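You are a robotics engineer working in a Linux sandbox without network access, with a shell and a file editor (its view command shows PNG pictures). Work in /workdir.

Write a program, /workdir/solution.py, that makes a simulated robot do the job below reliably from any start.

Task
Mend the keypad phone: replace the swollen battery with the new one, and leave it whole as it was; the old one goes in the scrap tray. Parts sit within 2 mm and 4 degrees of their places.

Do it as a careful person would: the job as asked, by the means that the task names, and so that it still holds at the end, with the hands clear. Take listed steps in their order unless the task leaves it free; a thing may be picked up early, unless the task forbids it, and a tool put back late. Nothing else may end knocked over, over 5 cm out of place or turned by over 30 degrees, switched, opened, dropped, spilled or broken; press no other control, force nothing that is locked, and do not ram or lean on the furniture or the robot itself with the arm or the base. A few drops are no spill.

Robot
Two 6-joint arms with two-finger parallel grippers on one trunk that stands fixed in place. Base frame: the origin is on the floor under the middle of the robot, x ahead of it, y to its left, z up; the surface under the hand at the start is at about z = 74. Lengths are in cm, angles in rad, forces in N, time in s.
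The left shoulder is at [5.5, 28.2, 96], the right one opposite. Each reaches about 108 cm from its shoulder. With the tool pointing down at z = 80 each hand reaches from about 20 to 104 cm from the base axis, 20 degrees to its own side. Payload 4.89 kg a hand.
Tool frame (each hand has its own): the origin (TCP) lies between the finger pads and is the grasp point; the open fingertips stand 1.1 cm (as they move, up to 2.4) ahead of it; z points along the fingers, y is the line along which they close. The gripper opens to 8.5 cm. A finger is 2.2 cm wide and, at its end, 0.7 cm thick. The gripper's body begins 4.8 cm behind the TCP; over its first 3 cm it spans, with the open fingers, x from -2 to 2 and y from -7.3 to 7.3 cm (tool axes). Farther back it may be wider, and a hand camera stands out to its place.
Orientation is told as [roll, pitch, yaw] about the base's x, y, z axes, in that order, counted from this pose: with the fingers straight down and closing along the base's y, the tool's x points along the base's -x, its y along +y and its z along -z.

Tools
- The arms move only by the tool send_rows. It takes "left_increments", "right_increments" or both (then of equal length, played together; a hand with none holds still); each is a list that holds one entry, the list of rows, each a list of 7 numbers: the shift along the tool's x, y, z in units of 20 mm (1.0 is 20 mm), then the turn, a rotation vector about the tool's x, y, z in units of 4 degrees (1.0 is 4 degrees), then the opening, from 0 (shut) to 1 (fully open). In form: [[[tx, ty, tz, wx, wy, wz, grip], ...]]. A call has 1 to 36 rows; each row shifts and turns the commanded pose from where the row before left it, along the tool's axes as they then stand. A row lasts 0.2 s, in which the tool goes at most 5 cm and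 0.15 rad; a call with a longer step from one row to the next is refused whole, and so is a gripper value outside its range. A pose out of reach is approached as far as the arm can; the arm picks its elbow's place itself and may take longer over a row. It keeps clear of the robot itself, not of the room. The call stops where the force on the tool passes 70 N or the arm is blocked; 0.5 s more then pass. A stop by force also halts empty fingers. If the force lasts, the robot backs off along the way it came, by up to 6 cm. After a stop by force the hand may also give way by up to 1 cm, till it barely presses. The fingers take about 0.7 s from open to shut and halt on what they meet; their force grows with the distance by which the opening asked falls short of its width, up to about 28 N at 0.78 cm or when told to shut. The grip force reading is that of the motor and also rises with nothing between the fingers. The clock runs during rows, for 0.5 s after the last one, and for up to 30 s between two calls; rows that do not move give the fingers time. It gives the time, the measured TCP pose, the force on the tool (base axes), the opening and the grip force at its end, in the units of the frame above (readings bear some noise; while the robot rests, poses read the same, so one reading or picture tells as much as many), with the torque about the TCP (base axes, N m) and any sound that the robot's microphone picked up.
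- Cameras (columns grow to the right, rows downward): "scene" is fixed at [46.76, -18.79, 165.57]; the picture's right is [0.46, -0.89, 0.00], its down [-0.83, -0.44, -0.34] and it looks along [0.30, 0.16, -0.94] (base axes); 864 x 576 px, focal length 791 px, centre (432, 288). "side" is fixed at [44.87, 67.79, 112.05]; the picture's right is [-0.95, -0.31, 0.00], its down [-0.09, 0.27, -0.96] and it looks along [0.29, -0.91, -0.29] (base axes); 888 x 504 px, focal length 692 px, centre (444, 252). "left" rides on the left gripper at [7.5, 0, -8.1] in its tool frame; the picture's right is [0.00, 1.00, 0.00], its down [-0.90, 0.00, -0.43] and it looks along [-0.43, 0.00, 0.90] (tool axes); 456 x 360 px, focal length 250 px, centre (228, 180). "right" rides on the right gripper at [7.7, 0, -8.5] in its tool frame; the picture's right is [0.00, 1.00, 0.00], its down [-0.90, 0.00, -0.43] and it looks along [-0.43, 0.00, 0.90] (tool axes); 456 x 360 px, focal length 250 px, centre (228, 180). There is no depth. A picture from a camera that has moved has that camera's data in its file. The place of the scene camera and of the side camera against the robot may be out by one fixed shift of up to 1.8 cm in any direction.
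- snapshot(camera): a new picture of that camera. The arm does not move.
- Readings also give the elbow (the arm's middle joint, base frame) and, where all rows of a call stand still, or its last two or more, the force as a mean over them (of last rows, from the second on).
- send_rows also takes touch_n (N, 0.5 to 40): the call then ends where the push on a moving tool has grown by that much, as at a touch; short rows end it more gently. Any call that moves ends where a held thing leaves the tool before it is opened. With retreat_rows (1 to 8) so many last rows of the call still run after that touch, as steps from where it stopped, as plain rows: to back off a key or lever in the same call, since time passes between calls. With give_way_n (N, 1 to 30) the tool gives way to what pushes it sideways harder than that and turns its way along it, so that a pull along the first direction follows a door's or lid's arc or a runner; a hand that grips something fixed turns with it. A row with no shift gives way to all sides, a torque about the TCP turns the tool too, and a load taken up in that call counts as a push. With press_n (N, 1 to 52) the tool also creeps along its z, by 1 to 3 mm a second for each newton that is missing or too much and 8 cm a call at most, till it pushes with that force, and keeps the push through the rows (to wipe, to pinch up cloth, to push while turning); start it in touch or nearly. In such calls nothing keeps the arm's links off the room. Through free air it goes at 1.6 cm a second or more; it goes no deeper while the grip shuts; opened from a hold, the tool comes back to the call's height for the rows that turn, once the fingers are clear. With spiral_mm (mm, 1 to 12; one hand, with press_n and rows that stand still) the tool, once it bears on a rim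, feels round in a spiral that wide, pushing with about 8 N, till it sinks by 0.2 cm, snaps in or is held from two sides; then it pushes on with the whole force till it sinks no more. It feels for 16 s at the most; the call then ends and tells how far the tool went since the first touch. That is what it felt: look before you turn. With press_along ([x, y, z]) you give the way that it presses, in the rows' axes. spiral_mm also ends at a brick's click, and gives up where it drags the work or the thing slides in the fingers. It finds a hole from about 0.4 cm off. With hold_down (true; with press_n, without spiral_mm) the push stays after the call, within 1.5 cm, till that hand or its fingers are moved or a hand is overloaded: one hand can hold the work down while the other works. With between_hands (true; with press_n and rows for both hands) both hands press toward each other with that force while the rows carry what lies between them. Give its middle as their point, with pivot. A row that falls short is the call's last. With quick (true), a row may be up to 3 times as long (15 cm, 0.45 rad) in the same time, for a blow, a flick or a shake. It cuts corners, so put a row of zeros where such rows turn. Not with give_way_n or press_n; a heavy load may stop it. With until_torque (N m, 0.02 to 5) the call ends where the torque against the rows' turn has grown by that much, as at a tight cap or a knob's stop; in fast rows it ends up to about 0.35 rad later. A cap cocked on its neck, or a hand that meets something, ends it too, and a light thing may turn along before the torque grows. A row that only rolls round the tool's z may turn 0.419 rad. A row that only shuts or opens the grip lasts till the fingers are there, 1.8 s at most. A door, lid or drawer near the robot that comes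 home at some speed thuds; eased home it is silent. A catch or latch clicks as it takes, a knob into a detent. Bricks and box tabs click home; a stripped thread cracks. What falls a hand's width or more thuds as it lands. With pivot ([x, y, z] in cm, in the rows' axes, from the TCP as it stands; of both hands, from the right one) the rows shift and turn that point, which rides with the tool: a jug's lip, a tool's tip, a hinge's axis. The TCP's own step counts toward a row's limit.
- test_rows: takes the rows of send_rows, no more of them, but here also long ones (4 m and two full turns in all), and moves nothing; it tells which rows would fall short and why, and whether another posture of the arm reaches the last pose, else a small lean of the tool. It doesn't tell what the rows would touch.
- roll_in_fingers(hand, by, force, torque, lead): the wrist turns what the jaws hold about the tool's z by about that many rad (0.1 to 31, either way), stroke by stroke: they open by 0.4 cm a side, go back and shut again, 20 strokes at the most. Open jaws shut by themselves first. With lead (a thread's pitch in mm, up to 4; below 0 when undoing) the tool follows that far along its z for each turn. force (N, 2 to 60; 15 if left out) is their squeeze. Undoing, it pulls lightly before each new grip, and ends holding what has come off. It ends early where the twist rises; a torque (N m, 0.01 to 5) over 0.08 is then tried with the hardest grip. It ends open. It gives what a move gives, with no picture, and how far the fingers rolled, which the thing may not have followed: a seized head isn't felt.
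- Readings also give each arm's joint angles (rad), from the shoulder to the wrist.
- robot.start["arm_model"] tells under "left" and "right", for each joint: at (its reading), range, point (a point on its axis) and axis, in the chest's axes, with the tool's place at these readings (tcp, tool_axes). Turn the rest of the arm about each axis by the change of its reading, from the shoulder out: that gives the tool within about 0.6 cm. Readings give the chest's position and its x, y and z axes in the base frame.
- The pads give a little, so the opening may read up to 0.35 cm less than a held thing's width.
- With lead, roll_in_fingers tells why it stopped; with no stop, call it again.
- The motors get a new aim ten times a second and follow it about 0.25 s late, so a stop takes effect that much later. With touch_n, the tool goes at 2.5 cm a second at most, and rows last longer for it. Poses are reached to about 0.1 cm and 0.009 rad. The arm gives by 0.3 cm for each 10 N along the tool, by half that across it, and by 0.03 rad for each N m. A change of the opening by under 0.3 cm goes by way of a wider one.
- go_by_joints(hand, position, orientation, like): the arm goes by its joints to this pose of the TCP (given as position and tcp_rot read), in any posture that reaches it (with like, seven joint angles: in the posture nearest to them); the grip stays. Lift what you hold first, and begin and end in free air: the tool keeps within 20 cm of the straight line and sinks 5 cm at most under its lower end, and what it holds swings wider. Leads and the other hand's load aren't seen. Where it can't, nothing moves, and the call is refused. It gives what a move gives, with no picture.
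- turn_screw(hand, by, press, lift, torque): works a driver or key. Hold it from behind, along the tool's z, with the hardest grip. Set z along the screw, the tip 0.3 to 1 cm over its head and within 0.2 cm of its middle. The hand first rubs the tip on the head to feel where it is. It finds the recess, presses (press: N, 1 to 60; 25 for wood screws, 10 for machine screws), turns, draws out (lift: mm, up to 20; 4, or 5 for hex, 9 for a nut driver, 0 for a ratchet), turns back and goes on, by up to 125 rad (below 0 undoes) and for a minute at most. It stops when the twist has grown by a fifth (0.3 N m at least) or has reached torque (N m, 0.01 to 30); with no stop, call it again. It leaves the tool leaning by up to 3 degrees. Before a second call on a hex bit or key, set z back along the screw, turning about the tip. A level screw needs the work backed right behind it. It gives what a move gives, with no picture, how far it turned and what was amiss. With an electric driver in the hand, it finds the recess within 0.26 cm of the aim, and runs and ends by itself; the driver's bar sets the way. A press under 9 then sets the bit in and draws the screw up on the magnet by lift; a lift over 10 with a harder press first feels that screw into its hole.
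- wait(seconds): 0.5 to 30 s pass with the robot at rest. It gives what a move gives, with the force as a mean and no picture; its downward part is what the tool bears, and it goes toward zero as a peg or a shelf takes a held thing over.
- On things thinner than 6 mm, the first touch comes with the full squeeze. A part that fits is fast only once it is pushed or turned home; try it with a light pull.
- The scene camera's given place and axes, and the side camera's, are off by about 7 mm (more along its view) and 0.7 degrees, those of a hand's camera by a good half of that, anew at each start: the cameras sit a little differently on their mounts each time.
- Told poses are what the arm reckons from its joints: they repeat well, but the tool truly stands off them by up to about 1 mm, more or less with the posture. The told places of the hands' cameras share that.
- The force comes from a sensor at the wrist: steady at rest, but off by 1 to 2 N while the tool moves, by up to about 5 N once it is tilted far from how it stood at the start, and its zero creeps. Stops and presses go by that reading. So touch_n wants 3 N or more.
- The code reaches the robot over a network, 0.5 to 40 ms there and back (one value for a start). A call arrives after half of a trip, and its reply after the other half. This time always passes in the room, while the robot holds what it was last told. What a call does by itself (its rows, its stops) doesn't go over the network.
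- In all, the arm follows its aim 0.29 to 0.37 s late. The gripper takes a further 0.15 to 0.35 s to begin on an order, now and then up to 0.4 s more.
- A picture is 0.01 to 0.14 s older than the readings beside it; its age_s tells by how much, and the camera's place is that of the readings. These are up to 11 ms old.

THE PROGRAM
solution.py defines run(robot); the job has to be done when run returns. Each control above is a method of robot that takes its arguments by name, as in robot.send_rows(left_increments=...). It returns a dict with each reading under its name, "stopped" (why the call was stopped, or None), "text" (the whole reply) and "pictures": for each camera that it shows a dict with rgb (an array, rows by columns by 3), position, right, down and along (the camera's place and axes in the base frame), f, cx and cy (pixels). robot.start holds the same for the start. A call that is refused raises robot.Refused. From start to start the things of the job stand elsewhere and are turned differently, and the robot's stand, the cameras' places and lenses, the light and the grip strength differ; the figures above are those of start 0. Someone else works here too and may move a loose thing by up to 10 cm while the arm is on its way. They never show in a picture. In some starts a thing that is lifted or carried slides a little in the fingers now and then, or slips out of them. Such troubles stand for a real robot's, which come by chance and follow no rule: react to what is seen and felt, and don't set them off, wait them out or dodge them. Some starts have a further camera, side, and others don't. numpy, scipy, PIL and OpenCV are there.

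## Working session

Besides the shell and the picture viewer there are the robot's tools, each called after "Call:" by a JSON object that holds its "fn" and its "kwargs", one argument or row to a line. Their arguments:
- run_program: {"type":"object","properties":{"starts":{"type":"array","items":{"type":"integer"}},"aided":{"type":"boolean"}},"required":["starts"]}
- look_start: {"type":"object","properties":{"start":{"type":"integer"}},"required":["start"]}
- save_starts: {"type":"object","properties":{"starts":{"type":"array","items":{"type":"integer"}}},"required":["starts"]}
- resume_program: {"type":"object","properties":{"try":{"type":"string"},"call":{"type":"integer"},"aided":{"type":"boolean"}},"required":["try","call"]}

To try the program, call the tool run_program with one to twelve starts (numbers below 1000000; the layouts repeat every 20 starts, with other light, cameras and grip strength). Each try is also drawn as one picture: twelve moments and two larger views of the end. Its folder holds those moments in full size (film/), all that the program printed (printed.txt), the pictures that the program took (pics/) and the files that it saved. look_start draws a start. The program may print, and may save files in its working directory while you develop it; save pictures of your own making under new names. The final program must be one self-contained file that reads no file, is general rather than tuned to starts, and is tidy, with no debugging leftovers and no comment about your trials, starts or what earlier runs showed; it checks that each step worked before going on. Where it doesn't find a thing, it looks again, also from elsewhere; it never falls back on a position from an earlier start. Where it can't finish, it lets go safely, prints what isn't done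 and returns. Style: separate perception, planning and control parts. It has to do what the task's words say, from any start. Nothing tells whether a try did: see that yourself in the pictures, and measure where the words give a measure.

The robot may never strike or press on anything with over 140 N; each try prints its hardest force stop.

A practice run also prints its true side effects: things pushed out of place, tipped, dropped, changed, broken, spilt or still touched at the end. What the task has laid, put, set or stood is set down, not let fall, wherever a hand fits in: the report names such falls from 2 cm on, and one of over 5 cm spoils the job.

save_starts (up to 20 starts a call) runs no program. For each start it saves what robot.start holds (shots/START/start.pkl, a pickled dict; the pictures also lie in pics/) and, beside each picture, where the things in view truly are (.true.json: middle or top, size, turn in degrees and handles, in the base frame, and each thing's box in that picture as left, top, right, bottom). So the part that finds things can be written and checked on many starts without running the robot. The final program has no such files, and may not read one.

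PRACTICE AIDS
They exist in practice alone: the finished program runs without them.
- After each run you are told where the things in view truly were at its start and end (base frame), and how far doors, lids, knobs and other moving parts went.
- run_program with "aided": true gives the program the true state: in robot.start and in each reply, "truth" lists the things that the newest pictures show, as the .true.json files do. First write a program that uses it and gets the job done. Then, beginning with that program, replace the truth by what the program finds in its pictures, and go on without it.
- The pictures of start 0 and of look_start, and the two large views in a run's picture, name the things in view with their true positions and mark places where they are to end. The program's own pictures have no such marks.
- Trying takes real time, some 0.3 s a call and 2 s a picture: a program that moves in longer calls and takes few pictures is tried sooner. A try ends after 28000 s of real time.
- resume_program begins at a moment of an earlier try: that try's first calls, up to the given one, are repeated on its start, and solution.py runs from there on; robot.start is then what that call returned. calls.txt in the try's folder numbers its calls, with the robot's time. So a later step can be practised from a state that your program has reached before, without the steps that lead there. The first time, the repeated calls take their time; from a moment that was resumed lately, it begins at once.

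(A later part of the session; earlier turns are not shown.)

Call:
{"fn": "run_program", "kwargs": {
  "starts": [15,1,6,19],
  "aided": true
}}

```text
start 15: the program ran to its end; ended at 195 s after 96 calls; force stops 0; side effects: none; picture: runs/041_start15/film.png
truly, at the start (base frame, cm): keypad phone middle [58.2, -9.8, 75.0], turned -159.0 degrees; new battery middle [63.6, 9.1, 75.6], turned -122.0 degrees; yellow back cover middle [56.9, -10.3, 75.5], turned -159.0 degrees; scrap top [62.5, -22.0, 74.4], turned -90.0 degrees; tool housing middle [65.5, 25.0, 79.0], turned -90.0 degrees; battery board middle [63.6, 9.1, 74.6], turned -122.0 degrees; winding rod middle [65.6, 31.9, 79.2], turned -90.0 degrees; knurled chuck nut middle [59.0, 28.5, 75.3], turned -90.0 degrees; collet middle [52.5, 25.0, 75.1], turned -90.0 degrees; grey parts board middle [56.0, 28.5, 75.4], turned -90.0 degrees; nose piece middle [46.2, 25.0, 75.6], turned -90.0 degrees; chuck body middle [52.5, 32.0, 75.4], turned -90.0 degrees; scrap tray middle [62.5, -22.0, 75.2], turned -90.0 degrees; leaflet middle [87.6, -10.4, 87.3], turned -91.0 degrees; ball bearing middle [46.2, 32.0, 75.5], turned -90.0 degrees; leaflet middle [83.4, 43.5, 87.3], turned -90.0 degrees
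truly, at the end (base frame, cm): keypad phone middle [58.3, -9.8, 75.0], turned -160.0 degrees; new battery middle [63.6, 9.1, 75.6], turned -122.0 degrees; battery seal middle [52.7, -1.1, 75.4], turned -159.0 degrees; yellow back cover middle [51.6, 1.9, 74.5], turned 111.0 degrees; scrap top [62.5, -22.0, 74.4], turned -90.0 degrees; battery board middle [63.6, 9.1, 74.6], turned -122.0 degrees; scrap tray middle [62.5, -22.0, 75.2], turned -90.0 degrees; collet middle [52.5, 25.0, 75.1], turned -90.0 degrees; nose piece middle [46.2, 25.0, 75.6], turned -90.0 degrees; tool housing middle [65.5, 25.0, 79.0], turned -90.0 degrees; ball bearing middle [46.2, 32.0, 75.5], turned -90.0 degrees; chuck body middle [52.5, 32.0, 75.4], turned -90.0 degrees; knurled chuck nut middle [59.0, 28.5, 75.3], turned -90.0 degrees; grey parts board middle [56.0, 28.5, 75.4], turned -90.0 degrees; winding rod middle [65.6, 31.9, 79.2], turned -90.0 degrees; leaflet middle [87.6, -10.4, 87.3], turned -91.0 degrees
Trying again: the fingers did not shut on the seal.
Trying again: the fingers did not shut on the seal.
Trying again: the fingers did not shut on the seal.
Trying again: the fingers did not shut on the seal.
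Trying again: the fingers did not shut on the seal.
Trying again: the fingers did not shut on the seal.
Stopped at getting the old battery out: it failed too often.
Not done: getting the old battery out; putting the old battery in the scrap tray; fitting the new battery; fitting the seal; fitting the back cover.

start 1: the program ran to its end; ended at 205 s after 110 calls; force stops 0; side effects: none; picture: runs/041_start1/film.png
truly, at the start (base frame, cm): keypad phone middle [64.8, -8.1, 75.0], turned -67.0 degrees; new battery middle [63.9, 8.8, 75.6], turned -108.0 degrees; yellow back cover middle [65.4, -9.4, 75.5], turned -67.0 degrees; scrap top [72.5, -22.0, 74.4], turned -90.0 degrees; nose piece middle [56.2, 25.0, 75.6], turned -90.0 degrees; tool housing middle [75.5, 25.0, 79.0], turned -90.0 degrees; ball bearing middle [56.2, 32.0, 75.5], turned -90.0 degrees; battery board middle [63.9, 8.8, 74.6], turned -108.0 degrees; knurled chuck nut middle [69.0, 28.5, 75.3], turned -90.0 degrees; chuck body middle [62.5, 32.0, 75.4], turned -90.0 degrees; grey parts board middle [66.0, 28.5, 75.4], turned -90.0 degrees; winding rod middle [75.6, 31.9, 79.2], turned -90.0 degrees; scrap tray middle [72.5, -22.0, 75.2], turned -90.0 degrees; leaflet middle [93.4, 43.5, 87.3], turned -90.0 degrees
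truly, at the end (base frame, cm): keypad phone middle [64.9, -8.1, 75.0], turned -68.0 degrees; new battery middle [65.4, -9.4, 75.3], turned -67.0 degrees; yellow back cover middle [65.4, -9.4, 75.5], turned -67.0 degrees; swollen battery middle [72.5, -22.0, 74.7], turned -90.0 degrees; scrap top [72.5, -22.0, 74.4], turned -90.0 degrees; scrap tray middle [72.5, -22.0, 75.2], turned -90.0 degrees; battery board middle [63.9, 8.8, 74.6], turned -108.0 degrees; leaflet middle [95.5, -8.0, 87.3], turned -80.0 degrees; ball bearing middle [56.2, 32.0, 75.5], turned -90.0 degrees; grey parts board middle [66.0, 58.5, 74.6], turned -90.0 degrees; chuck body middle [62.5, 32.0, 75.4], turned -90.0 degrees; tool housing middle [75.5, 25.0, 79.0], turned -90.0 degrees; nose piece middle [56.2, 25.0, 75.6], turned -90.0 degrees; gearbox middle [75.5, 55.0, 76.6], turned -90.0 degrees; grey parts board middle [66.0, 28.5, 75.4], turned -90.0 degrees; knurled chuck nut middle [69.0, 28.5, 75.3], turned -90.0 degrees
The phone has its new battery and is closed; the old one is in the scrap tray.

start 6: the program ran to its end; ended at 182 s after 97 calls; force stops 0; side effects: none; picture: runs/041_start6/film.png
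truly, at the start (base frame, cm): keypad phone middle [63.0, -2.6, 75.0], turned -145.0 degrees; new battery middle [50.6, 15.1, 75.6], turned -127.0 degrees; yellow back cover middle [61.9, -3.4, 75.5], turned -145.0 degrees; scrap top [62.5, -17.0, 74.4], turned -90.0 degrees; scrap tray middle [62.5, -17.0, 75.2], turned -90.0 degrees; tool housing middle [65.5, 30.0, 79.0], turned -90.0 degrees; battery board middle [50.6, 15.1, 74.6], turned -127.0 degrees; collet middle [52.5, 30.0, 75.1], turned -90.0 degrees; nose piece middle [46.2, 30.0, 75.6], turned -90.0 degrees; knurled chuck nut middle [59.0, 33.5, 75.3], turned -90.0 degrees; winding rod middle [65.6, 36.9, 79.2], turned -90.0 degrees; grey parts board middle [56.0, 33.5, 75.4], turned -90.0 degrees; chuck body middle [52.5, 37.0, 75.4], turned -90.0 degrees; ball bearing middle [46.2, 37.0, 75.5], turned -90.0 degrees; leaflet middle [84.6, 2.8, 87.3], turned -79.0 degrees
truly, at the end (base frame, cm): keypad phone middle [63.1, -2.6, 75.0], turned -145.0 degrees; new battery middle [50.6, 15.1, 75.6], turned -127.0 degrees; battery seal middle [50.0, -7.0, 75.5], turned -146.0 degrees; yellow back cover middle [48.1, -5.0, 74.5], turned 125.0 degrees; scrap top [62.5, -17.0, 74.4], turned -90.0 degrees; scrap tray middle [62.5, -17.0, 75.2], turned -90.0 degrees; battery board middle [50.6, 15.1, 74.6], turned -127.0 degrees; ball bearing middle [46.2, 37.0, 75.5], turned -90.0 degrees; chuck body middle [52.5, 37.0, 75.4], turned -90.0 degrees; grey parts board middle [56.0, 63.5, 74.6], turned -90.0 degrees; winding rod middle [65.6, 36.9, 79.2], turned -90.0 degrees; nose piece middle [46.2, 30.0, 75.6], turned -90.0 degrees; gearbox middle [65.5, 60.0, 76.6], turned -90.0 degrees; grey parts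 board middle [56.0, 33.5, 75.4], turned -90.0 degrees; knurled chuck nut middle [59.0, 33.5, 75.3], turned -90.0 degrees; collet middle [52.5, 30.0, 75.1], turned -90.0 degrees
Trying again: the seal slipped from the fingers.
Trying again: the fingers did not shut on the seal.
Trying again: the fingers did not shut on the seal.
Trying again: the fingers did not shut on the seal.
Trying again: the fingers did not shut on the seal.
Trying again: the fingers did not shut on the seal.
Trying again: the fingers did not shut on the seal.
Stopped at getting the old battery out: it failed too often.
Not done: getting the old battery out; putting the old battery in the scrap tray; fitting the new battery; fitting the seal; fitting the back cover.

start 19: the program ran to its end; ended at 148 s after 87 calls; force stops 0; side effects: none; picture: runs/041_start19/film.png
truly, at the start (base frame, cm): keypad phone middle [65.7, -10.3, 75.0], turned -141.0 degrees; new battery middle [59.1, 5.2, 75.6], turned -119.0 degrees; yellow back cover middle [64.6, -11.2, 75.5], turned -141.0 degrees; scrap top [67.5, -27.0, 74.4], turned -90.0 degrees; tool housing middle [70.5, 20.0, 79.0], turned -90.0 degrees; collet middle [57.5, 20.0, 75.1], turned -90.0 degrees; battery board middle [59.1, 5.2, 74.6], turned -119.0 degrees; nose piece middle [51.2, 20.0, 75.6], turned -90.0 degrees; knurled chuck nut middle [64.0, 23.5, 75.3], turned -90.0 degrees; winding rod middle [70.6, 26.9, 79.2], turned -90.0 degrees; grey parts board middle [61.0, 23.5, 75.4], turned -90.0 degrees; chuck body middle [57.5, 27.0, 75.4], turned -90.0 degrees; ball bearing middle [51.2, 27.0, 75.5], turned -90.0 degrees; scrap tray middle [67.5, -27.0, 75.2], turned -90.0 degrees; leaflet middle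 [90.1, -18.2, 87.3], turned -77.0 degrees; leaflet middle [88.4, 38.5, 87.3], turned -90.0 degrees
truly, at the end (base frame, cm): keypad phone middle [65.7, -10.2, 75.0], turned -143.0 degrees; new battery middle [59.1, 5.2, 75.6], turned -119.0 degrees; battery seal middle [61.4, -11.0, 75.7], turned -143.0 degrees; yellow back cover middle [52.5, -15.6, 74.5], turned 129.0 degrees; scrap top [67.5, -27.0, 74.4], turned -90.0 degrees; battery board middle [59.1, 5.2, 74.6], turned -119.0 degrees; scrap tray middle [67.5, -27.0, 75.2], turned -90.0 degrees; leaflet middle [90.1, -18.2, 87.3], turned -77.0 degrees; grey parts board middle [61.0, 53.5, 74.6], turned -90.0 degrees; tool housing middle [70.5, 20.0, 79.0], turned -90.0 degrees; collet middle [57.5, 20.0, 75.1], turned -90.0 degrees; gearbox middle [70.5, 50.0, 76.6], turned -90.0 degrees; ball bearing middle [51.2, 27.0, 75.5], turned -90.0 degrees; nose piece middle [51.2, 20.0, 75.6], turned -90.0 degrees; chuck body middle [57.5, 27.0, 75.4], turned -90.0 degrees; knurled chuck nut middle [64.0, 23.5, 75.3], turned -90.0 degrees
Trying again: the seal slipped from the fingers.
Trying again: the fingers did not shut on the seal.
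Trying again: the fingers did not shut on the seal.
Trying again: the fingers did not shut on the seal.
Trying again: the fingers did not shut on the seal.
Trying again: the fingers did not shut on the seal.
Trying again: the fingers did not shut on the seal.
Stopped at getting the old battery out: it failed too often.
Not done: getting the old battery out; putting the old battery in the scrap tray; fitting the new battery; fitting the seal; fitting the back cover.
```

```bash
cd /workdir; ls runs | tail -20; cat dev/lg.sh; wc -l src/*.py; dev/lg.sh 041_start15 25 70
```

```text
028_start0
029_start0
030_start0
031_start0
032_start0
033_start0
034_start0
035_start0
036_start0
037_start0
038_start1
038_start12
038_start15
038_start6
039_start15
040_start15
041_start1
041_start15
041_start19
041_start6
#!/bin/bash
# compact view of a log: lg.sh run from_call to_call
awk -v a=$2 -v b=$3 '{ if ($1 ~ /^[0-9]+$/) n=$1; if (n>=a && n<=b) print }' /workdir/runs/$1/log.txt | grep -v "snap right" | sed -E 's/ +/ /g; s/stopped in row/stop/; s/true tilt/tt/; s/\[ /[/g; s/ \]/]/g' | cut -c1-175
  105 src/a_geometry.py
  143 src/b_parts.py
  320 src/c_perception.py
  147 src/d_planning.py
  104 src/e_control.py
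  467 src/f_job.py
 1286 total
 25 [49.3] l n=6 p=[66.63 -3.4 86.58] F=[1. 0.9 0.5] w=1.0 gf=0.2 
 26 [53.6] l n=18 p=[44.85 51.89 101.89] F=[0.3 -0.8 -0.3] w=1.0 gf=0.0 
lower
 27 [57.1] r n=14 p=[51.44 1.99 79.16] F=[0.1 0.4 -0.3] w=5.4 gf=34.6 
 28 [60.3] r n=16 touch_n p=[51.47 2. 76.29] F=[0.3 0.4 0.7] w=5.4 gf=34.3 stop 13 TOUCH
 -> lower -0.05013808300491007 
 29 [61.5] r n=1 p=[51.47 1.99 76.29] F=[0.5 0.4 0.3] w=6.99 gf=0.0 
 30 [62.8] r n=3 p=[51.45 1.95 81.01] F=[0.4 0.4 -0.5] w=6.99 gf=0.0 
take_cover_off
 31 [64.5] r n=2 p=[51.45 1.95 81.01] F=[0.2 0.5 -0.5] w=8.53 gf=0.1 
 find back cover: [51.51 1.94 74.01] yaw 111.0 tilt 0.0 ERR [0.04 -0.02 0.01] +0.0 tt 0 q=[1.0]
free_old_battery
 33 [67.9] r n=13 p=[56.84 -10.35 81.02] F=[0.2 0.6 -0.3] w=8.53 gf=0.0 
 find seal: [56.96 -10.29 75.01] yaw -159.2 tilt 0.0 ERR [-0.06 0.01 0.01] -0.2 tt 0 q=[1.0]
 find phone: [56.94 -10.29 74.01] yaw -159.1 tilt 0.0 ERR [-0.05 0. 0.01] -0.1 tt 0 q=[1.0]
 find back cover: [51.94 1.04 74.01] yaw 111.2 tilt 0.0 ERR [-0.96 -0.1 0.01] +0.2 tt 0 q=[0.8, 0.8]
pull seal
 35 [72.3] l n=18 p=[66.65 -3.35 87.34] F=[1.3 1.2 0.5] w=0.19 gf=0.2 
 36 [74.0] l n=5 p=[63.61 -7.02 79.37] F=[1.6 0.9 0.8] w=0.19 gf=0.0 
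 find phone: [56.94 -10.29 74.01] yaw -159.1 tilt 0.0 ERR [-0.05 0. 0.01] -0.1 tt 0 q=[0.98]
 38 [76.5] l n=14 touch_n p=[63.64 -7.05 78.64] F=[1.3 0.5 1.9] w=0.19 gf=0.1 stop 10 TOUCH
 39 [78.2] l n=5 press_n,press_along,hold_down p=[63.65 -7.02 78.62] F=[-1.9 2.8 11.9] w=0.0 gf=3.8 
take seal
 40 [80.9] r n=10 touch_n p=[56.84 -10.26 77.5] F=[0.2 0.8 0.] w=5.51 gf=0.0 
 41 [84.6] r n=1 p=[56.85 -10.25 77.47] F=[0.6 0.1 2.8] w=3.75 gf=35.1 heard: pop
 42 [91.2] r n=7 p=[56.13 -10.55 77.74] F=[-1.4 -0.3 7.1] w=3.67 gf=34.3 
 43 [95.0] l n=6 p=[66.62 -3.36 86.94] F=[0.8 1. 0.6] w=1.0 gf=0.1 
 44 [100.0] l n=18 p=[44.91 51.98 101.98] F=[0.5 -0.7 0.2] w=1.0 gf=0.0 
 45 [103.6] r n=10 p=[52.72 -1.06 77.57] F=[-0.8 -0.2 5.2] w=3.81 gf=33.3 
 46 [106.2] r n=1 p=[52.69 -1.07 77.65] F=[0.3 0.5 -0.2] w=8.53 gf=0.1 
 47 [107.3] r n=2 p=[52.66 -1.08 80.9] F=[0. 0.2 -0.2] w=8.53 gf=0.1 
free_old_battery
 48 [110.5] r n=13 p=[52.79 -1.08 80.89] F=[0.4 0.6 -0.1] w=8.53 gf=0.0 
 find seal: [52.65 -1.04 75.06] yaw -159.0 tilt 0.0 ERR [0.03 -0.07 0.16] +0.0 tt 2 q=[1.0]
 find old battery: None q=[0.0, 0.0, 0.0, 0.0]
 find back cover: [51.54 2. 74.01] yaw 111.1 tilt 0.0 ERR [0.02 0.06 0.01] +0.1 tt 0 q=[1.0]
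 50 [114.1] r n=13 p=[52.67 -1.04 80.9] F=[0.6 0.5 -0.1] w=8.53 gf=0.1 
 find seal: [52.54 -1.11 75.07] yaw -158.4 tilt 5.2 ERR [0.16 -0.05 0.17] +0.6 tt 2 q=[0.81, 0.5, 1.0]
 find phone: [56.91 -10.25 74.01] yaw -160.0 tilt 0.0 ERR [0.06 -0.05 0.01] +0.0 tt 0 q=[0.93]
 find back cover: [51.59 1.99 74.01] yaw 111.2 tilt 0.0 ERR [-0.01 0.02 0.01] +0.2 tt 0 q=[1.0]
take seal
 52 [116.9] r n=10 touch_n p=[52.46 -1.28 77.38] F=[0.2 0.6 0.1] w=5.51 gf=0.0 
 53 [119.0] r n=1 p=[52.46 -1.28 77.38] F=[0.5 -0.1 0.3] w=4.32 gf=34.7 
## Trying again: the fingers did not shut on the seal.
let_go
 54 [120.7] r n=1 p=[52.46 -1.28 77.38] F=[0.2 0.2 0.1] w=6.8 gf=0.0 
 55 [121.7] r n=2 p=[52.44 -1.27 80.99] F=[0.7 0.6 -0.1] w=6.8 gf=0.1 
free_old_battery
 56 [125.0] r n=13 p=[52.56 -1.1 80.98] F=[0.4 0.4 0.] w=8.53 gf=0.0 
 find seal: [52.65 -1.05 75.06] yaw -158.8 tilt 0.0 ERR [0.03 -0.06 0.16] +0.2 tt 2 q=[1.0]
 find old battery: None q=[0.0, 0.0, 0.0, 0.0]
 find back cover: [51.55 1.97 74.01] yaw 111.2 tilt 0.0 ERR [0.09 0.02 0.01] +0.2 tt 0 q=[1.0]
 58 [128.6] r n=13 p=[52.64 -1.03 80.99] F=[0.4 0. -0.4] w=8.53 gf=0.1 
 find seal: [52.52 -1.12 75.1] yaw -158.4 tilt 4.9 ERR [0.17 -0.04 0.2] +0.6 tt 2 q=[0.81, 0.5, 1.0]
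 find phone: [56.91 -10.27 74.01] yaw -160.1 tilt 0.0 ERR [0.06 -0.04 0.01] -0.1 tt 0 q=[0.93]
 find back cover: [51.58 1.95 74.01] yaw 111.3 tilt 0.0 ERR [0.06 -0. 0.01] +0.3 tt 0 q=[1.0]
take seal
 60 [131.4] r n=10 touch_n p=[52.4 -1.32 77.43] F=[0.6 0.2 0.6] w=5.51 gf=0.0 
 61 [133.4] r n=1 p=[52.4 -1.33 77.41] F=[0.7 0.2 0.5] w=4.32 gf=34.3 
## Trying again: the fingers did not shut on the seal.
let_go
 62 [134.9] r n=1 p=[52.4 -1.33 77.48] F=[0.1 0.3 0.1] w=6.8 gf=0.2 
 63 [136.0] r n=2 p=[52.38 -1.28 81.01] F=[0.8 0.2 -0.4] w=6.8 gf=0.1 
free_old_battery
 64 [139.2] r n=13 p=[52.54 -1.13 81.01] F=[0.3 0. -0.4] w=8.53 gf=0.1 
 find seal: [52.65 -1.07 75.06] yaw -158.5 tilt 0.0 ERR [0.04 -0.05 0.16] -0.5 tt 2 q=[1.0]
 find old battery: None q=[0.0, 0.0, 0.0, 0.0]
 find back cover: [51.59 1.94 74.01] yaw 110.8 tilt 0.0 ERR [0.04 -0.01 0.01] -0.2 tt 0 q=[1.0]
 66 [142.7] r n=13 p=[52.61 -1.13 81.04] F=[0.6 0.3 -0.3] w=8.53 gf=0.0 
 find seal: [52.69 -1.14 75.06] yaw -158.4 tilt 0.0 ERR [0.02 0.03 0.16] -0.4 tt 2 q=[1.0]
 find phone: [56.92 -10.28 74.01] yaw -160.1 tilt 0.0 ERR [0.06 -0.02 0.01] -0.1 tt 0 q=[0.93]
 find back cover: [51.65 1.9 74.01] yaw 110.9 tilt 0.0 ERR [-0.02 -0.05 0.01] -0.1 tt 0 q=[1.0]
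take seal
 68 [145.6] r n=10 touch_n p=[52.77 -1.09 77.55] F=[1. 0.6 0.3] w=5.51 gf=0.0 
 69 [147.7] r n=1 p=[52.72 -1.08 77.55] F=[0.8 0.6 0.3] w=4.32 gf=34.1 
## Trying again: the fingers did not shut on the seal.
let_go
 70 [148.9] r n=1 p=[52.7 -1.08 77.46] F=[0.5 0.3 0.4] w=6.8 gf=0.0 
```

```bash
cd /workdir; cat src/f_job.py
```

```text
# ======================================================================================
# The job
# ======================================================================================

HELPER_ASIDE = hand_pose([45.0, 52.0, 102.0], 0.0)
ROUNDS = 7


class Unfinished(Exception):
    """The job cannot go on."""


Held = namedtuple('Held', 'thing in_hand')


class Workbench:
    """The two hands, the hand camera and what is known of the things on the mat."""

    def __init__(self, robot):
        self.robot = robot
        self.hand, self.helper = Arm(robot, 'right'), Arm(robot, 'left')
        self.mount_error = np.zeros(6)
        self.table = TABLE_HEIGHT
        self.mat = None
        self.poses = {}
        self.held = None
        self.view = None
        self.new_battery_taken = False

    # ---- Looking ---------------------------------------------------------------------

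    def balanced(self, view):
        colour = None if self.mat is None else self.mat.colour_in(view)
        if colour is not None:
            view.balance(colour)
        return view

    def look(self):
        """A picture of the hand camera. What the hand holds is measured, then masked."""
        view = View(self.robot.snapshot(camera='right')['pictures']['right'], self.mount_error)
        for hull in finger_hulls(self.hand.width):
            view.block(self.hand.pose(hull))
        self.view = self.balanced(view)
        if self.held:
            thing, in_hand = self.held
            if thing is SEAL:
                thing = seal_of_width(self.hand.width)
            pose = None if thing is OLD_BATTERY else find_held(thing, view, self.hand.pose @ in_hand)
            if pose is not None:
                in_hand = self.hand.pose.inverse() @ pose
                self.held = self.held._replace(in_hand=in_hand)
            view.block((self.hand.pose @ in_hand)(body_corners(thing, 0.3)))
        return view

    def see(self, thing, view, anywhere=True):
        """Find a thing in a picture and remember where it is; None if it does not show."""
        guess = self.poses.get(thing.name) or Frame.level(z=self.supports(thing, Frame.level())[0])
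        pose = find(thing, view, guess, lambda place: self.supports(thing, place),
                    self.mat if anywhere else None)
        if pose is not None:
            self.poses[thing.name] = pose
        return pose

    def mask(self, thing):
        """Keep a thing that lies on another out of that one's measurement."""
        self.view.block(self.poses[thing.name](body_corners(thing, 0.15)))

    def search(self, thing):
        """Look around for a thing; a load is kept low for that, or else set down first."""
        around = self.poses.get(thing.name)
        if self.held:
            heading = heading_of(self.hand.aim)
            for pose in low_search_viewpoints(self.mat, around, heading, self.carry_height()):
                self.go(pose)
                if self.see(thing, self.look()) is not None:
                    return
            self.let_go()
            self.search(thing)
            raise Setback(f'the {thing.name} had to be searched for')
        for pose in search_viewpoints(self.mat, around):
            self.go(pose)
            if self.see(thing, self.look()) is not None:
                return
        raise Unfinished(f'the {thing.name} is nowhere to be seen')

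    def inspect(self, thing, viewpoint_for=None):
        """Look at a thing from close by, following it if it is not where it was."""
        if thing.name not in self.poses:
            self.search(thing)
        for _ in range(4):
            guess = self.poses[thing.name]
            self.go(viewpoint_for(guess) if viewpoint_for else viewpoint(thing, guess, self.table))
            pose = self.see(thing, self.look())
            if pose is None:
                self.search(thing)
            elif pose.distance(guess) < 1.2 and abs(wrap(pose.yaw - guess.yaw)) < 0.2:
                return pose
        raise Setback(f'the {thing.name} could not be measured')

    def supports(self, thing, place):
        """The heights at which a thing at this place may lie, the likeliest first."""
        heights = []
        if thing is NEW_BATTERY and not self.new_battery_taken:
            heights.append(self.table + PEDESTAL_HEIGHT)
        for base, height in ((COVER, COVER_SIZE[2]), (OPEN_PHONE, BAY_FLOOR), (TRAY, TRAY_FLOOR)):
            known = self.poses.get(base.name)
            if thing.name in LOOSE_PARTS and base is not thing and known is not None:
                if outside_by(base, known, place.position) < 0:
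                    heights.append(known.z + height)
        return heights + [self.table]

    # ---- Handling --------------------------------------------------------------------

    def go(self, pose):
        """Move the hand: open if it is empty, else with a check that it keeps its load."""
        if not self.held:
            self.hand.travel(pose, FULLY_OPEN)
            return
        legs = [(pose, STEADY)]
        clear = self.carry_height()
        if self.hand.aim.z < clear - 0.2:
            legs.insert(0, (self.hand.aim.at_height(clear), 1.0))
        self.check_hold(self.hand.move(*legs, rest=1))

    def carry_height(self):
        """The TCP's height at which the load just clears everything on the mat."""
        thing, in_hand = self.held
        lowest = (self.hand.aim @ in_hand)(body_corners(thing))[:, 2].min()
        return self.table + CARRY_HEIGHT + self.hand.aim.z - lowest

    def check_hold(self, arrived=True):
        thing, in_hand = self.held
        if not arrived:
            self.hand.set_opening(0.0)
        if self.hand.width < GRIPS[thing.name].widths[0]:
            self.held = None
            self.poses[thing.name] = (self.hand.pose @ in_hand).levelled(self.table + 0.5)
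            raise Setback(f'the {thing.name} slipped from the fingers')
        if not arrived:
            raise Setback(f'the hand was stopped while it carried the {thing.name}')

    def take(self, thing, width=None):
        """Shut the fingers on a thing that has just been inspected."""
        pose, grip = self.poses[thing.name], GRIPS[thing.name]
        width = width or np.mean(grip.widths)
        target = min((pose @ Frame.level(yaw=yaw) @ grasp(thing, width) for yaw in (0.0, math.pi)),
                     key=lambda hand: abs(wrap(hand.yaw - self.hand.aim.yaw)))
        above = Frame(target.position + (self.hand.aim.z - target.z) * UP, target.axes)
        if not self.hand.move((above, SLOW), (target, SLOW), opening=grip.opening, touch_n=TOUCH):
            if self.hand.pose.z > target.z + 0.3:
                raise Setback(f'a finger met something beside the {thing.name}')
            growth = fingertip_reach(width) - fingertip_reach(grip.opening)
            self.hand.move((self.hand.aim.shifted((growth + 0.05) * UP), SLOW))
        self.hand.set_opening(0.0)
        if not grip.widths[0] < self.hand.width < grip.widths[1]:
            raise Setback(f'the fingers did not shut on the {thing.name}')
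        offset = (self.hand.pose.inverse() @ pose).position * [1, 0, 1]
        self.held = Held(thing, Frame(offset, target.axes.T @ pose.axes))
        self.new_battery_taken |= thing is NEW_BATTERY

    def over(self, place):
        """The hand's pose that brings the load to this place."""
        return place @ self.held.in_hand.inverse()

    def peek(self, thing, place_on, reach):
        """With the load in hand, look past it at the thing that it is to go on."""
        def viewpoint_for(pose):
            hand = self.over(place_on(pose))
            heading = heading_of(hand)
            ahead = reach * np.array([math.cos(heading), math.sin(heading), 0.0])
            return hand_pose(hand.position + ahead, heading).at_height(self.carry_height())
        return self.inspect(thing, viewpoint_for)

    def lower(self, place, approach=0.5):
        """Lower the load onto a place; gives the height over it at which it came to rest."""
        target = self.over(place)
        self.go(target.at_height(max(self.carry_height(), target.z + approach)))
        height = self.hand.feel_down(target, 0.5, approach)
        self.check_hold()
        return -0.5 if height is None else height

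    def release(self):
        """Open the fingers; the seal needs them wide apart to spring free."""
        thing, in_hand = self.held
        pose = self.hand.pose @ in_hand
        self.poses[thing.name] = pose.levelled(self.supports(thing, pose)[0])
        self.held = None
        self.hand.set_opening(FULLY_OPEN if thing is SEAL else GRIPS[thing.name].opening)
        self.hand.move((self.hand.aim.at_height(self.table + LOOK_HEIGHT), STEADY))

    def send_helper_aside(self):
        if self.helper.aim.distance(HELPER_ASIDE) > 1.0:
            self.helper.back_off(10.0, 1.0)
            self.helper.travel(HELPER_ASIDE)

    def let_go(self):
        """Set down whatever is held where it is, and lift both hands off the work."""
        self.send_helper_aside()
        if self.held:
            self.hand.feel_down(self.hand.aim.at_height(self.table + 2.0), 0.0)
            self.release()
        elif self.hand.aim.z < self.table + LOOK_HEIGHT - 0.5:
            if self.hand.opening == 0.0:
                self.hand.set_opening(min(FULLY_OPEN, self.hand.width + 2.5))
            self.hand.move((self.hand.aim.at_height(self.table + LOOK_HEIGHT), STEADY))


class Repair(Workbench):
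    """The steps of the repair. Each looks first, and returns True once it sees its work done."""

    def __init__(self, robot):
        super().__init__(robot)
        self.cover_loosened = False
        self.seal_is_empty = False
        self.slide_tries = 0
        self.fast = set()

    def steps(self):
        return [('finding the things on the mat', self.survey),
                ('calibrating the hand camera', self.calibrate),
                ('taking the back cover off', self.take_cover_off),
                ('getting the old battery out', self.free_old_battery),
                ('putting the old battery in the scrap tray', self.scrap_old_battery),
                ('fitting the new battery', lambda: self.fit(NEW_BATTERY)),
                ('fitting the seal', lambda: self.fit(SEAL)),
                ('fitting the back cover', lambda: self.fit(COVER))]

    def survey(self):
        """Find the mat with the scene camera, map it from above and feel its height."""
        self.helper.travel(HELPER_ASIDE)
        self.mat = Mat.find(View(self.robot.snapshot(camera='scene')['pictures']['scene']))
        if self.mat is None:
            self.hand.travel(hand_pose([58.0, 0.0, 108.0], 0.0))
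        else:
            middle = (self.mat.low + self.mat.high) / 2
            self.hand.travel(hand_pose([self.mat.low[0] + 11.0, middle[1], 106.0], 0.0))
        view = self.look()
        mapped = Mat.find(view)
        if mapped is not None and (self.mat is None or mapped.free.sum() > 0.8 * self.mat.free.sum()):
            self.mat = mapped
        if self.mat is None:
            raise Setback('the mat does not show')
        for thing in (CLOSED_PHONE, NEW_BATTERY, TRAY):
            self.see(thing, self.balanced(view))
        if CLOSED_PHONE.name not in self.poses:
            self.search(CLOSED_PHONE)
        spot = self.free_place()
        target = hand_pose(spot.position + fingertip_reach(5.0) * UP, spot.yaw + math.pi)
        self.hand.travel(target.at_height(self.table + LOOK_HEIGHT), 5.0)
        height = self.hand.feel_down(target, 1.0)
        if height is not None and abs(height) < 0.6:
            self.table += height
            self.poses = {name: pose.shifted(height * UP) for name, pose in self.poses.items()}
        return True

    def free_place(self):
        obstacles = [(thing, self.poses[thing.name]) for thing in (CLOSED_PHONE, NEW_BATTERY, TRAY)
                     if thing.name in self.poses]
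        return parking_place(self.mat, self.poses[CLOSED_PHONE.name], obstacles, self.table)

    def calibrate(self):
        """Work out how the camera sits on the hand from several views of the phone."""
        phone = self.inspect(CLOSED_PHONE).levelled(self.table)
        views = [self.view]
        for pose in calibration_viewpoints(phone, self.table):
            self.go(pose)
            views.append(self.look())
        error = fit_mount_error(CLOSED_PHONE, views, phone)
        if error is None:
            raise Setback('the views of the phone do not agree')
        self.mount_error = error
        return True

    def take_cover_off(self):
        if self.cover_loosened:
            cover = self.inspect(COVER)
            if cover.distance(self.free_place()) < 1.5 and abs(cover.z - self.table) < 0.3 and cover.tilt < 0.05:
                return True
        else:
            self.poses[COVER.name] = self.inspect(CLOSED_PHONE) @ IN_PHONE
        self.pick(COVER)
        self.cover_loosened = True
        self.poses.setdefault(SEAL.name, self.poses[OPEN_PHONE.name] @ IN_PHONE)
        place = self.free_place()
        if self.lower(place) > 0.4:
            self.mat.free &= outside_by(COVER, place, Mat.CELLS) > 0
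        self.release()
        return False

    def pick(self, part, width=None):
        """Take a part that has just been inspected, wherever it lies."""
        if part in (COVER, SEAL) and sits_in(self.poses[part.name], self.poses[OPEN_PHONE.name] @ IN_PHONE, 0.5):
            self.pull(part, width)
        else:
            self.take(part, width)

    def pull(self, part, width):
        """Hold the phone down by its head and pull a part out of its clips."""
        model = CLOSED_PHONE if part is COVER else OPEN_PHONE
        phone = self.poses[model.name]
        hold = hold_down_pose(phone, self.mat)
        self.helper.travel(hold @ Frame.level(z=-10.0), 0.3)
        self.helper.move((hold.shifted(0.7 * UP), STEADY))
        now = self.see(model, self.look(), anywhere=False)
        if now is None or now.distance(phone) > 0.3:
            raise Setback('the phone has been moved')
        if self.helper.feel_down(hold, 0.7, 0.7) is None:
            raise Setback("the left hand missed the phone's head")
        self.poses[part.name] = now.levelled(self.table) @ IN_PHONE
        self.helper.hold_down(20.0 if part is COVER else 12.0)
        self.take(part, width)
        self.cover_loosened = True
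        start = self.hand.aim
        if part is COVER:
            legs = [(start.shifted(1.5 * UP), 0.15)]
        else:
            on_rim = start.shifted(0.8 * now.axes[:, 0] + BAY_RIM * UP)
            legs = [(start.shifted(0.8 * UP), 0.2), (on_rim.shifted(0.6 * UP), 1.0), (on_rim, SLOW)]
        self.check_hold(self.hand.move(*legs))
        self.send_helper_aside()

    def free_old_battery(self):
        """Bring the seal, with the battery in it, onto the cover and lift it off there."""
        def along_cover(pose):
            return viewpoint(COVER, Frame(pose.position, self.poses[COVER.name].axes), self.table)

        if outside_by(COVER, self.poses[COVER.name], self.poses[SEAL.name].position) < 0:
            seal = self.inspect(SEAL, along_cover)
            if self.seal_is_empty:
                return True
            self.mask(SEAL)
            self.poses.setdefault(OLD_BATTERY.name, self.poses[COVER.name] @ SEAL_BEFORE)
            battery = self.see(OLD_BATTERY, self.view)
            if battery is not None:
                if seal.distance(battery) > 3.85:
                    return True
                self.mask(OLD_BATTERY)
            cover = self.see(COVER, self.view, anywhere=False) or self.inspect(COVER)
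            offset = (cover @ SEAL_BEFORE).inverse() @ seal
            in_line = abs(offset.position[0]) < 0.45 and abs(wrap(offset.yaw, math.pi)) < 0.15
            if in_line and (battery is not None or abs(offset.position[1]) < 0.5):
                self.slide_seal_off(cover, seal)
                return False
        self.inspect(SEAL)
        self.mask(SEAL)
        for thing in (OPEN_PHONE, COVER):
            self.see(thing, self.view, anywhere=False)
        self.pick(SEAL, 3.8)
        self.seal_is_empty = self.hand.width < FILLED_SEAL_WIDTH
        self.hop(self.poses[COVER.name] @ (SEAL_AFTER if self.seal_is_empty else SEAL_BEFORE))
        self.release()
        return False

    def hop(self, place):
        """Carry the load to a place in one short move: the filled seal creeps out of the
        fingers while it hangs, and is pushed back into them as it lands."""
        target, clear = self.over(place), self.carry_height()
        self.check_hold(self.hand.move(
            (self.hand.aim.at_height(clear), 1.0), (target.at_height(clear), 3.0),
            (target.shifted(0.6 * UP), STEADY), (target, 0.3), rest=1))

    def slide_seal_off(self, cover, seal):
        """Take the seal so lightly by its ends that the battery stays behind.

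        The fingers reach down past the cover's sides, so that the seal cannot slip off
        their tips; it is lifted over the battery and laid down beside it.
        """
        opening = 6.07 - 0.05 * min(self.slide_tries, 3)
        self.slide_tries += 1
        start, end = (cover @ hand_pose([x, 0.0, 0.15 + fingertip_reach(opening)], math.pi)
                      for x in (cover.inverse()(seal.position)[0], SEAL_AFTER.position[0]))
        if not self.hand.move((start.at_height(self.hand.aim.z), SLOW), (start, SLOW),
                              opening=7.5, touch_n=TOUCH):
            raise Setback('a finger met something beside the cover')
        self.hand.set_opening(opening)
        self.poses[SEAL.name] = cover @ SEAL_AFTER
        self.hand.move((start.shifted(1.15 * UP), STEADY), (end.shifted(1.15 * UP), 2.3), (end, STEADY))
        self.hand.set_opening(7.5)
        self.hand.move((end.at_height(self.table + LOOK_HEIGHT), STEADY))

    def scrap_old_battery(self):
        battery = self.inspect(OLD_BATTERY)
        if battery.z < self.table + 0.8:
            self.mask(OLD_BATTERY)
            tray = self.see(TRAY, self.view)
            if tray and outside_by(TRAY, tray, battery(body_corners(OLD_BATTERY))).max() < 0:
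                return True
        self.take(OLD_BATTERY)

        def in_tray(tray):
            places = [tray @ Frame.level(z=TRAY_FLOOR, yaw=k * math.pi / 2) for k in range(4)]
            return min(places, key=lambda place: abs(heading_of(self.over(place))))

        self.lower(in_tray(self.peek(TRAY, in_tray, 2.0)))
        self.release()
        return False

    def fit(self, part):
        """Put a part into the phone, or make sure of it if it lies there."""
        pose = self.inspect(part)
        if pose.distance(self.poses[OPEN_PHONE.name]) < 11.0:
            self.mask(part)
            phone = self.see(OPEN_PHONE, self.view, anywhere=False)
            if phone is not None and sits_in(pose, phone @ IN_PHONE, 0.35 if part is SEAL else 0.2):
                if part.name in self.fast:
                    return True
                if self.press_home(part, phone):
                    self.fast.add(part.name)
                    return False
                self.inspect(part)
        self.fast.discard(part.name)
        self.pick(part, 2.1 if part is SEAL else None)
        self.insert(part)
        return False

    def insert(self, part):
        """Lower the held part into the phone, trying around the aim if it lands on a rim."""
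        for dx, dy in ((0, 0), (0, 0), (0.08, 0), (0, 0.08), (0, -0.08), (-0.08, 0)):
            phone = self.peek(OPEN_PHONE, lambda pose: pose @ IN_PHONE, 4.3)
            height = self.lower(phone @ IN_PHONE @ Frame.level(dx, dy), 1.3 if part is COVER else 0.9)
            if part is SEAL:
                break
            if 'snap' in self.hand.heard or (part is NEW_BATTERY and -0.1 < height < 0.17):
                self.fast.add(part.name)
                break
        self.release()

    def press_home(self, part, phone):
        """Press a part down with one fingertip; True if it snaps in or lies at its depth."""
        target = press_pose(phone @ IN_PHONE @ Frame.level(z=part.size[2]), self.poses.get(TRAY.name))
        self.hand.travel(target.at_height(self.table + LOOK_HEIGHT), PRESS_OPENING)
        height = self.hand.feel_down(target, 0.5, 0.6)
        home = 'snap' in self.hand.heard or (height is not None and height < 0.06)
        self.hand.move((self.hand.aim.at_height(self.table + LOOK_HEIGHT), 1.0))
        return home

    def pursue(self, step):
        for _ in range(ROUNDS):
            try:
                if step():
                    return
            except Setback as setback:
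                print(f'Trying again: {setback}.')
                self.let_go()
        raise Unfinished('it failed too often')

    def withdraw(self):
        self.let_go()
        self.hand.travel(self.hand.aim.at_height(max(self.hand.aim.z, self.table + 20.0)))


def run(robot):
    repair = Repair(robot)
    steps = repair.steps()
    for number, (name, step) in enumerate(steps):
        try:
            repair.pursue(step)
        except (Unfinished, Setback, robot.Refused) as trouble:
            print(f'Stopped at {name}: {trouble}.')
            print('Not done: ' + '; '.join(name for name, _ in steps[number:]) + '.')
            break
    else:
        print('The phone has its new battery and is closed; the old one is in the scrap tray.')
    try:
        repair.withdraw()
    except (Setback, robot.Refused) as trouble:
        print(f'The hands could not be withdrawn all the way: {trouble}.')
```

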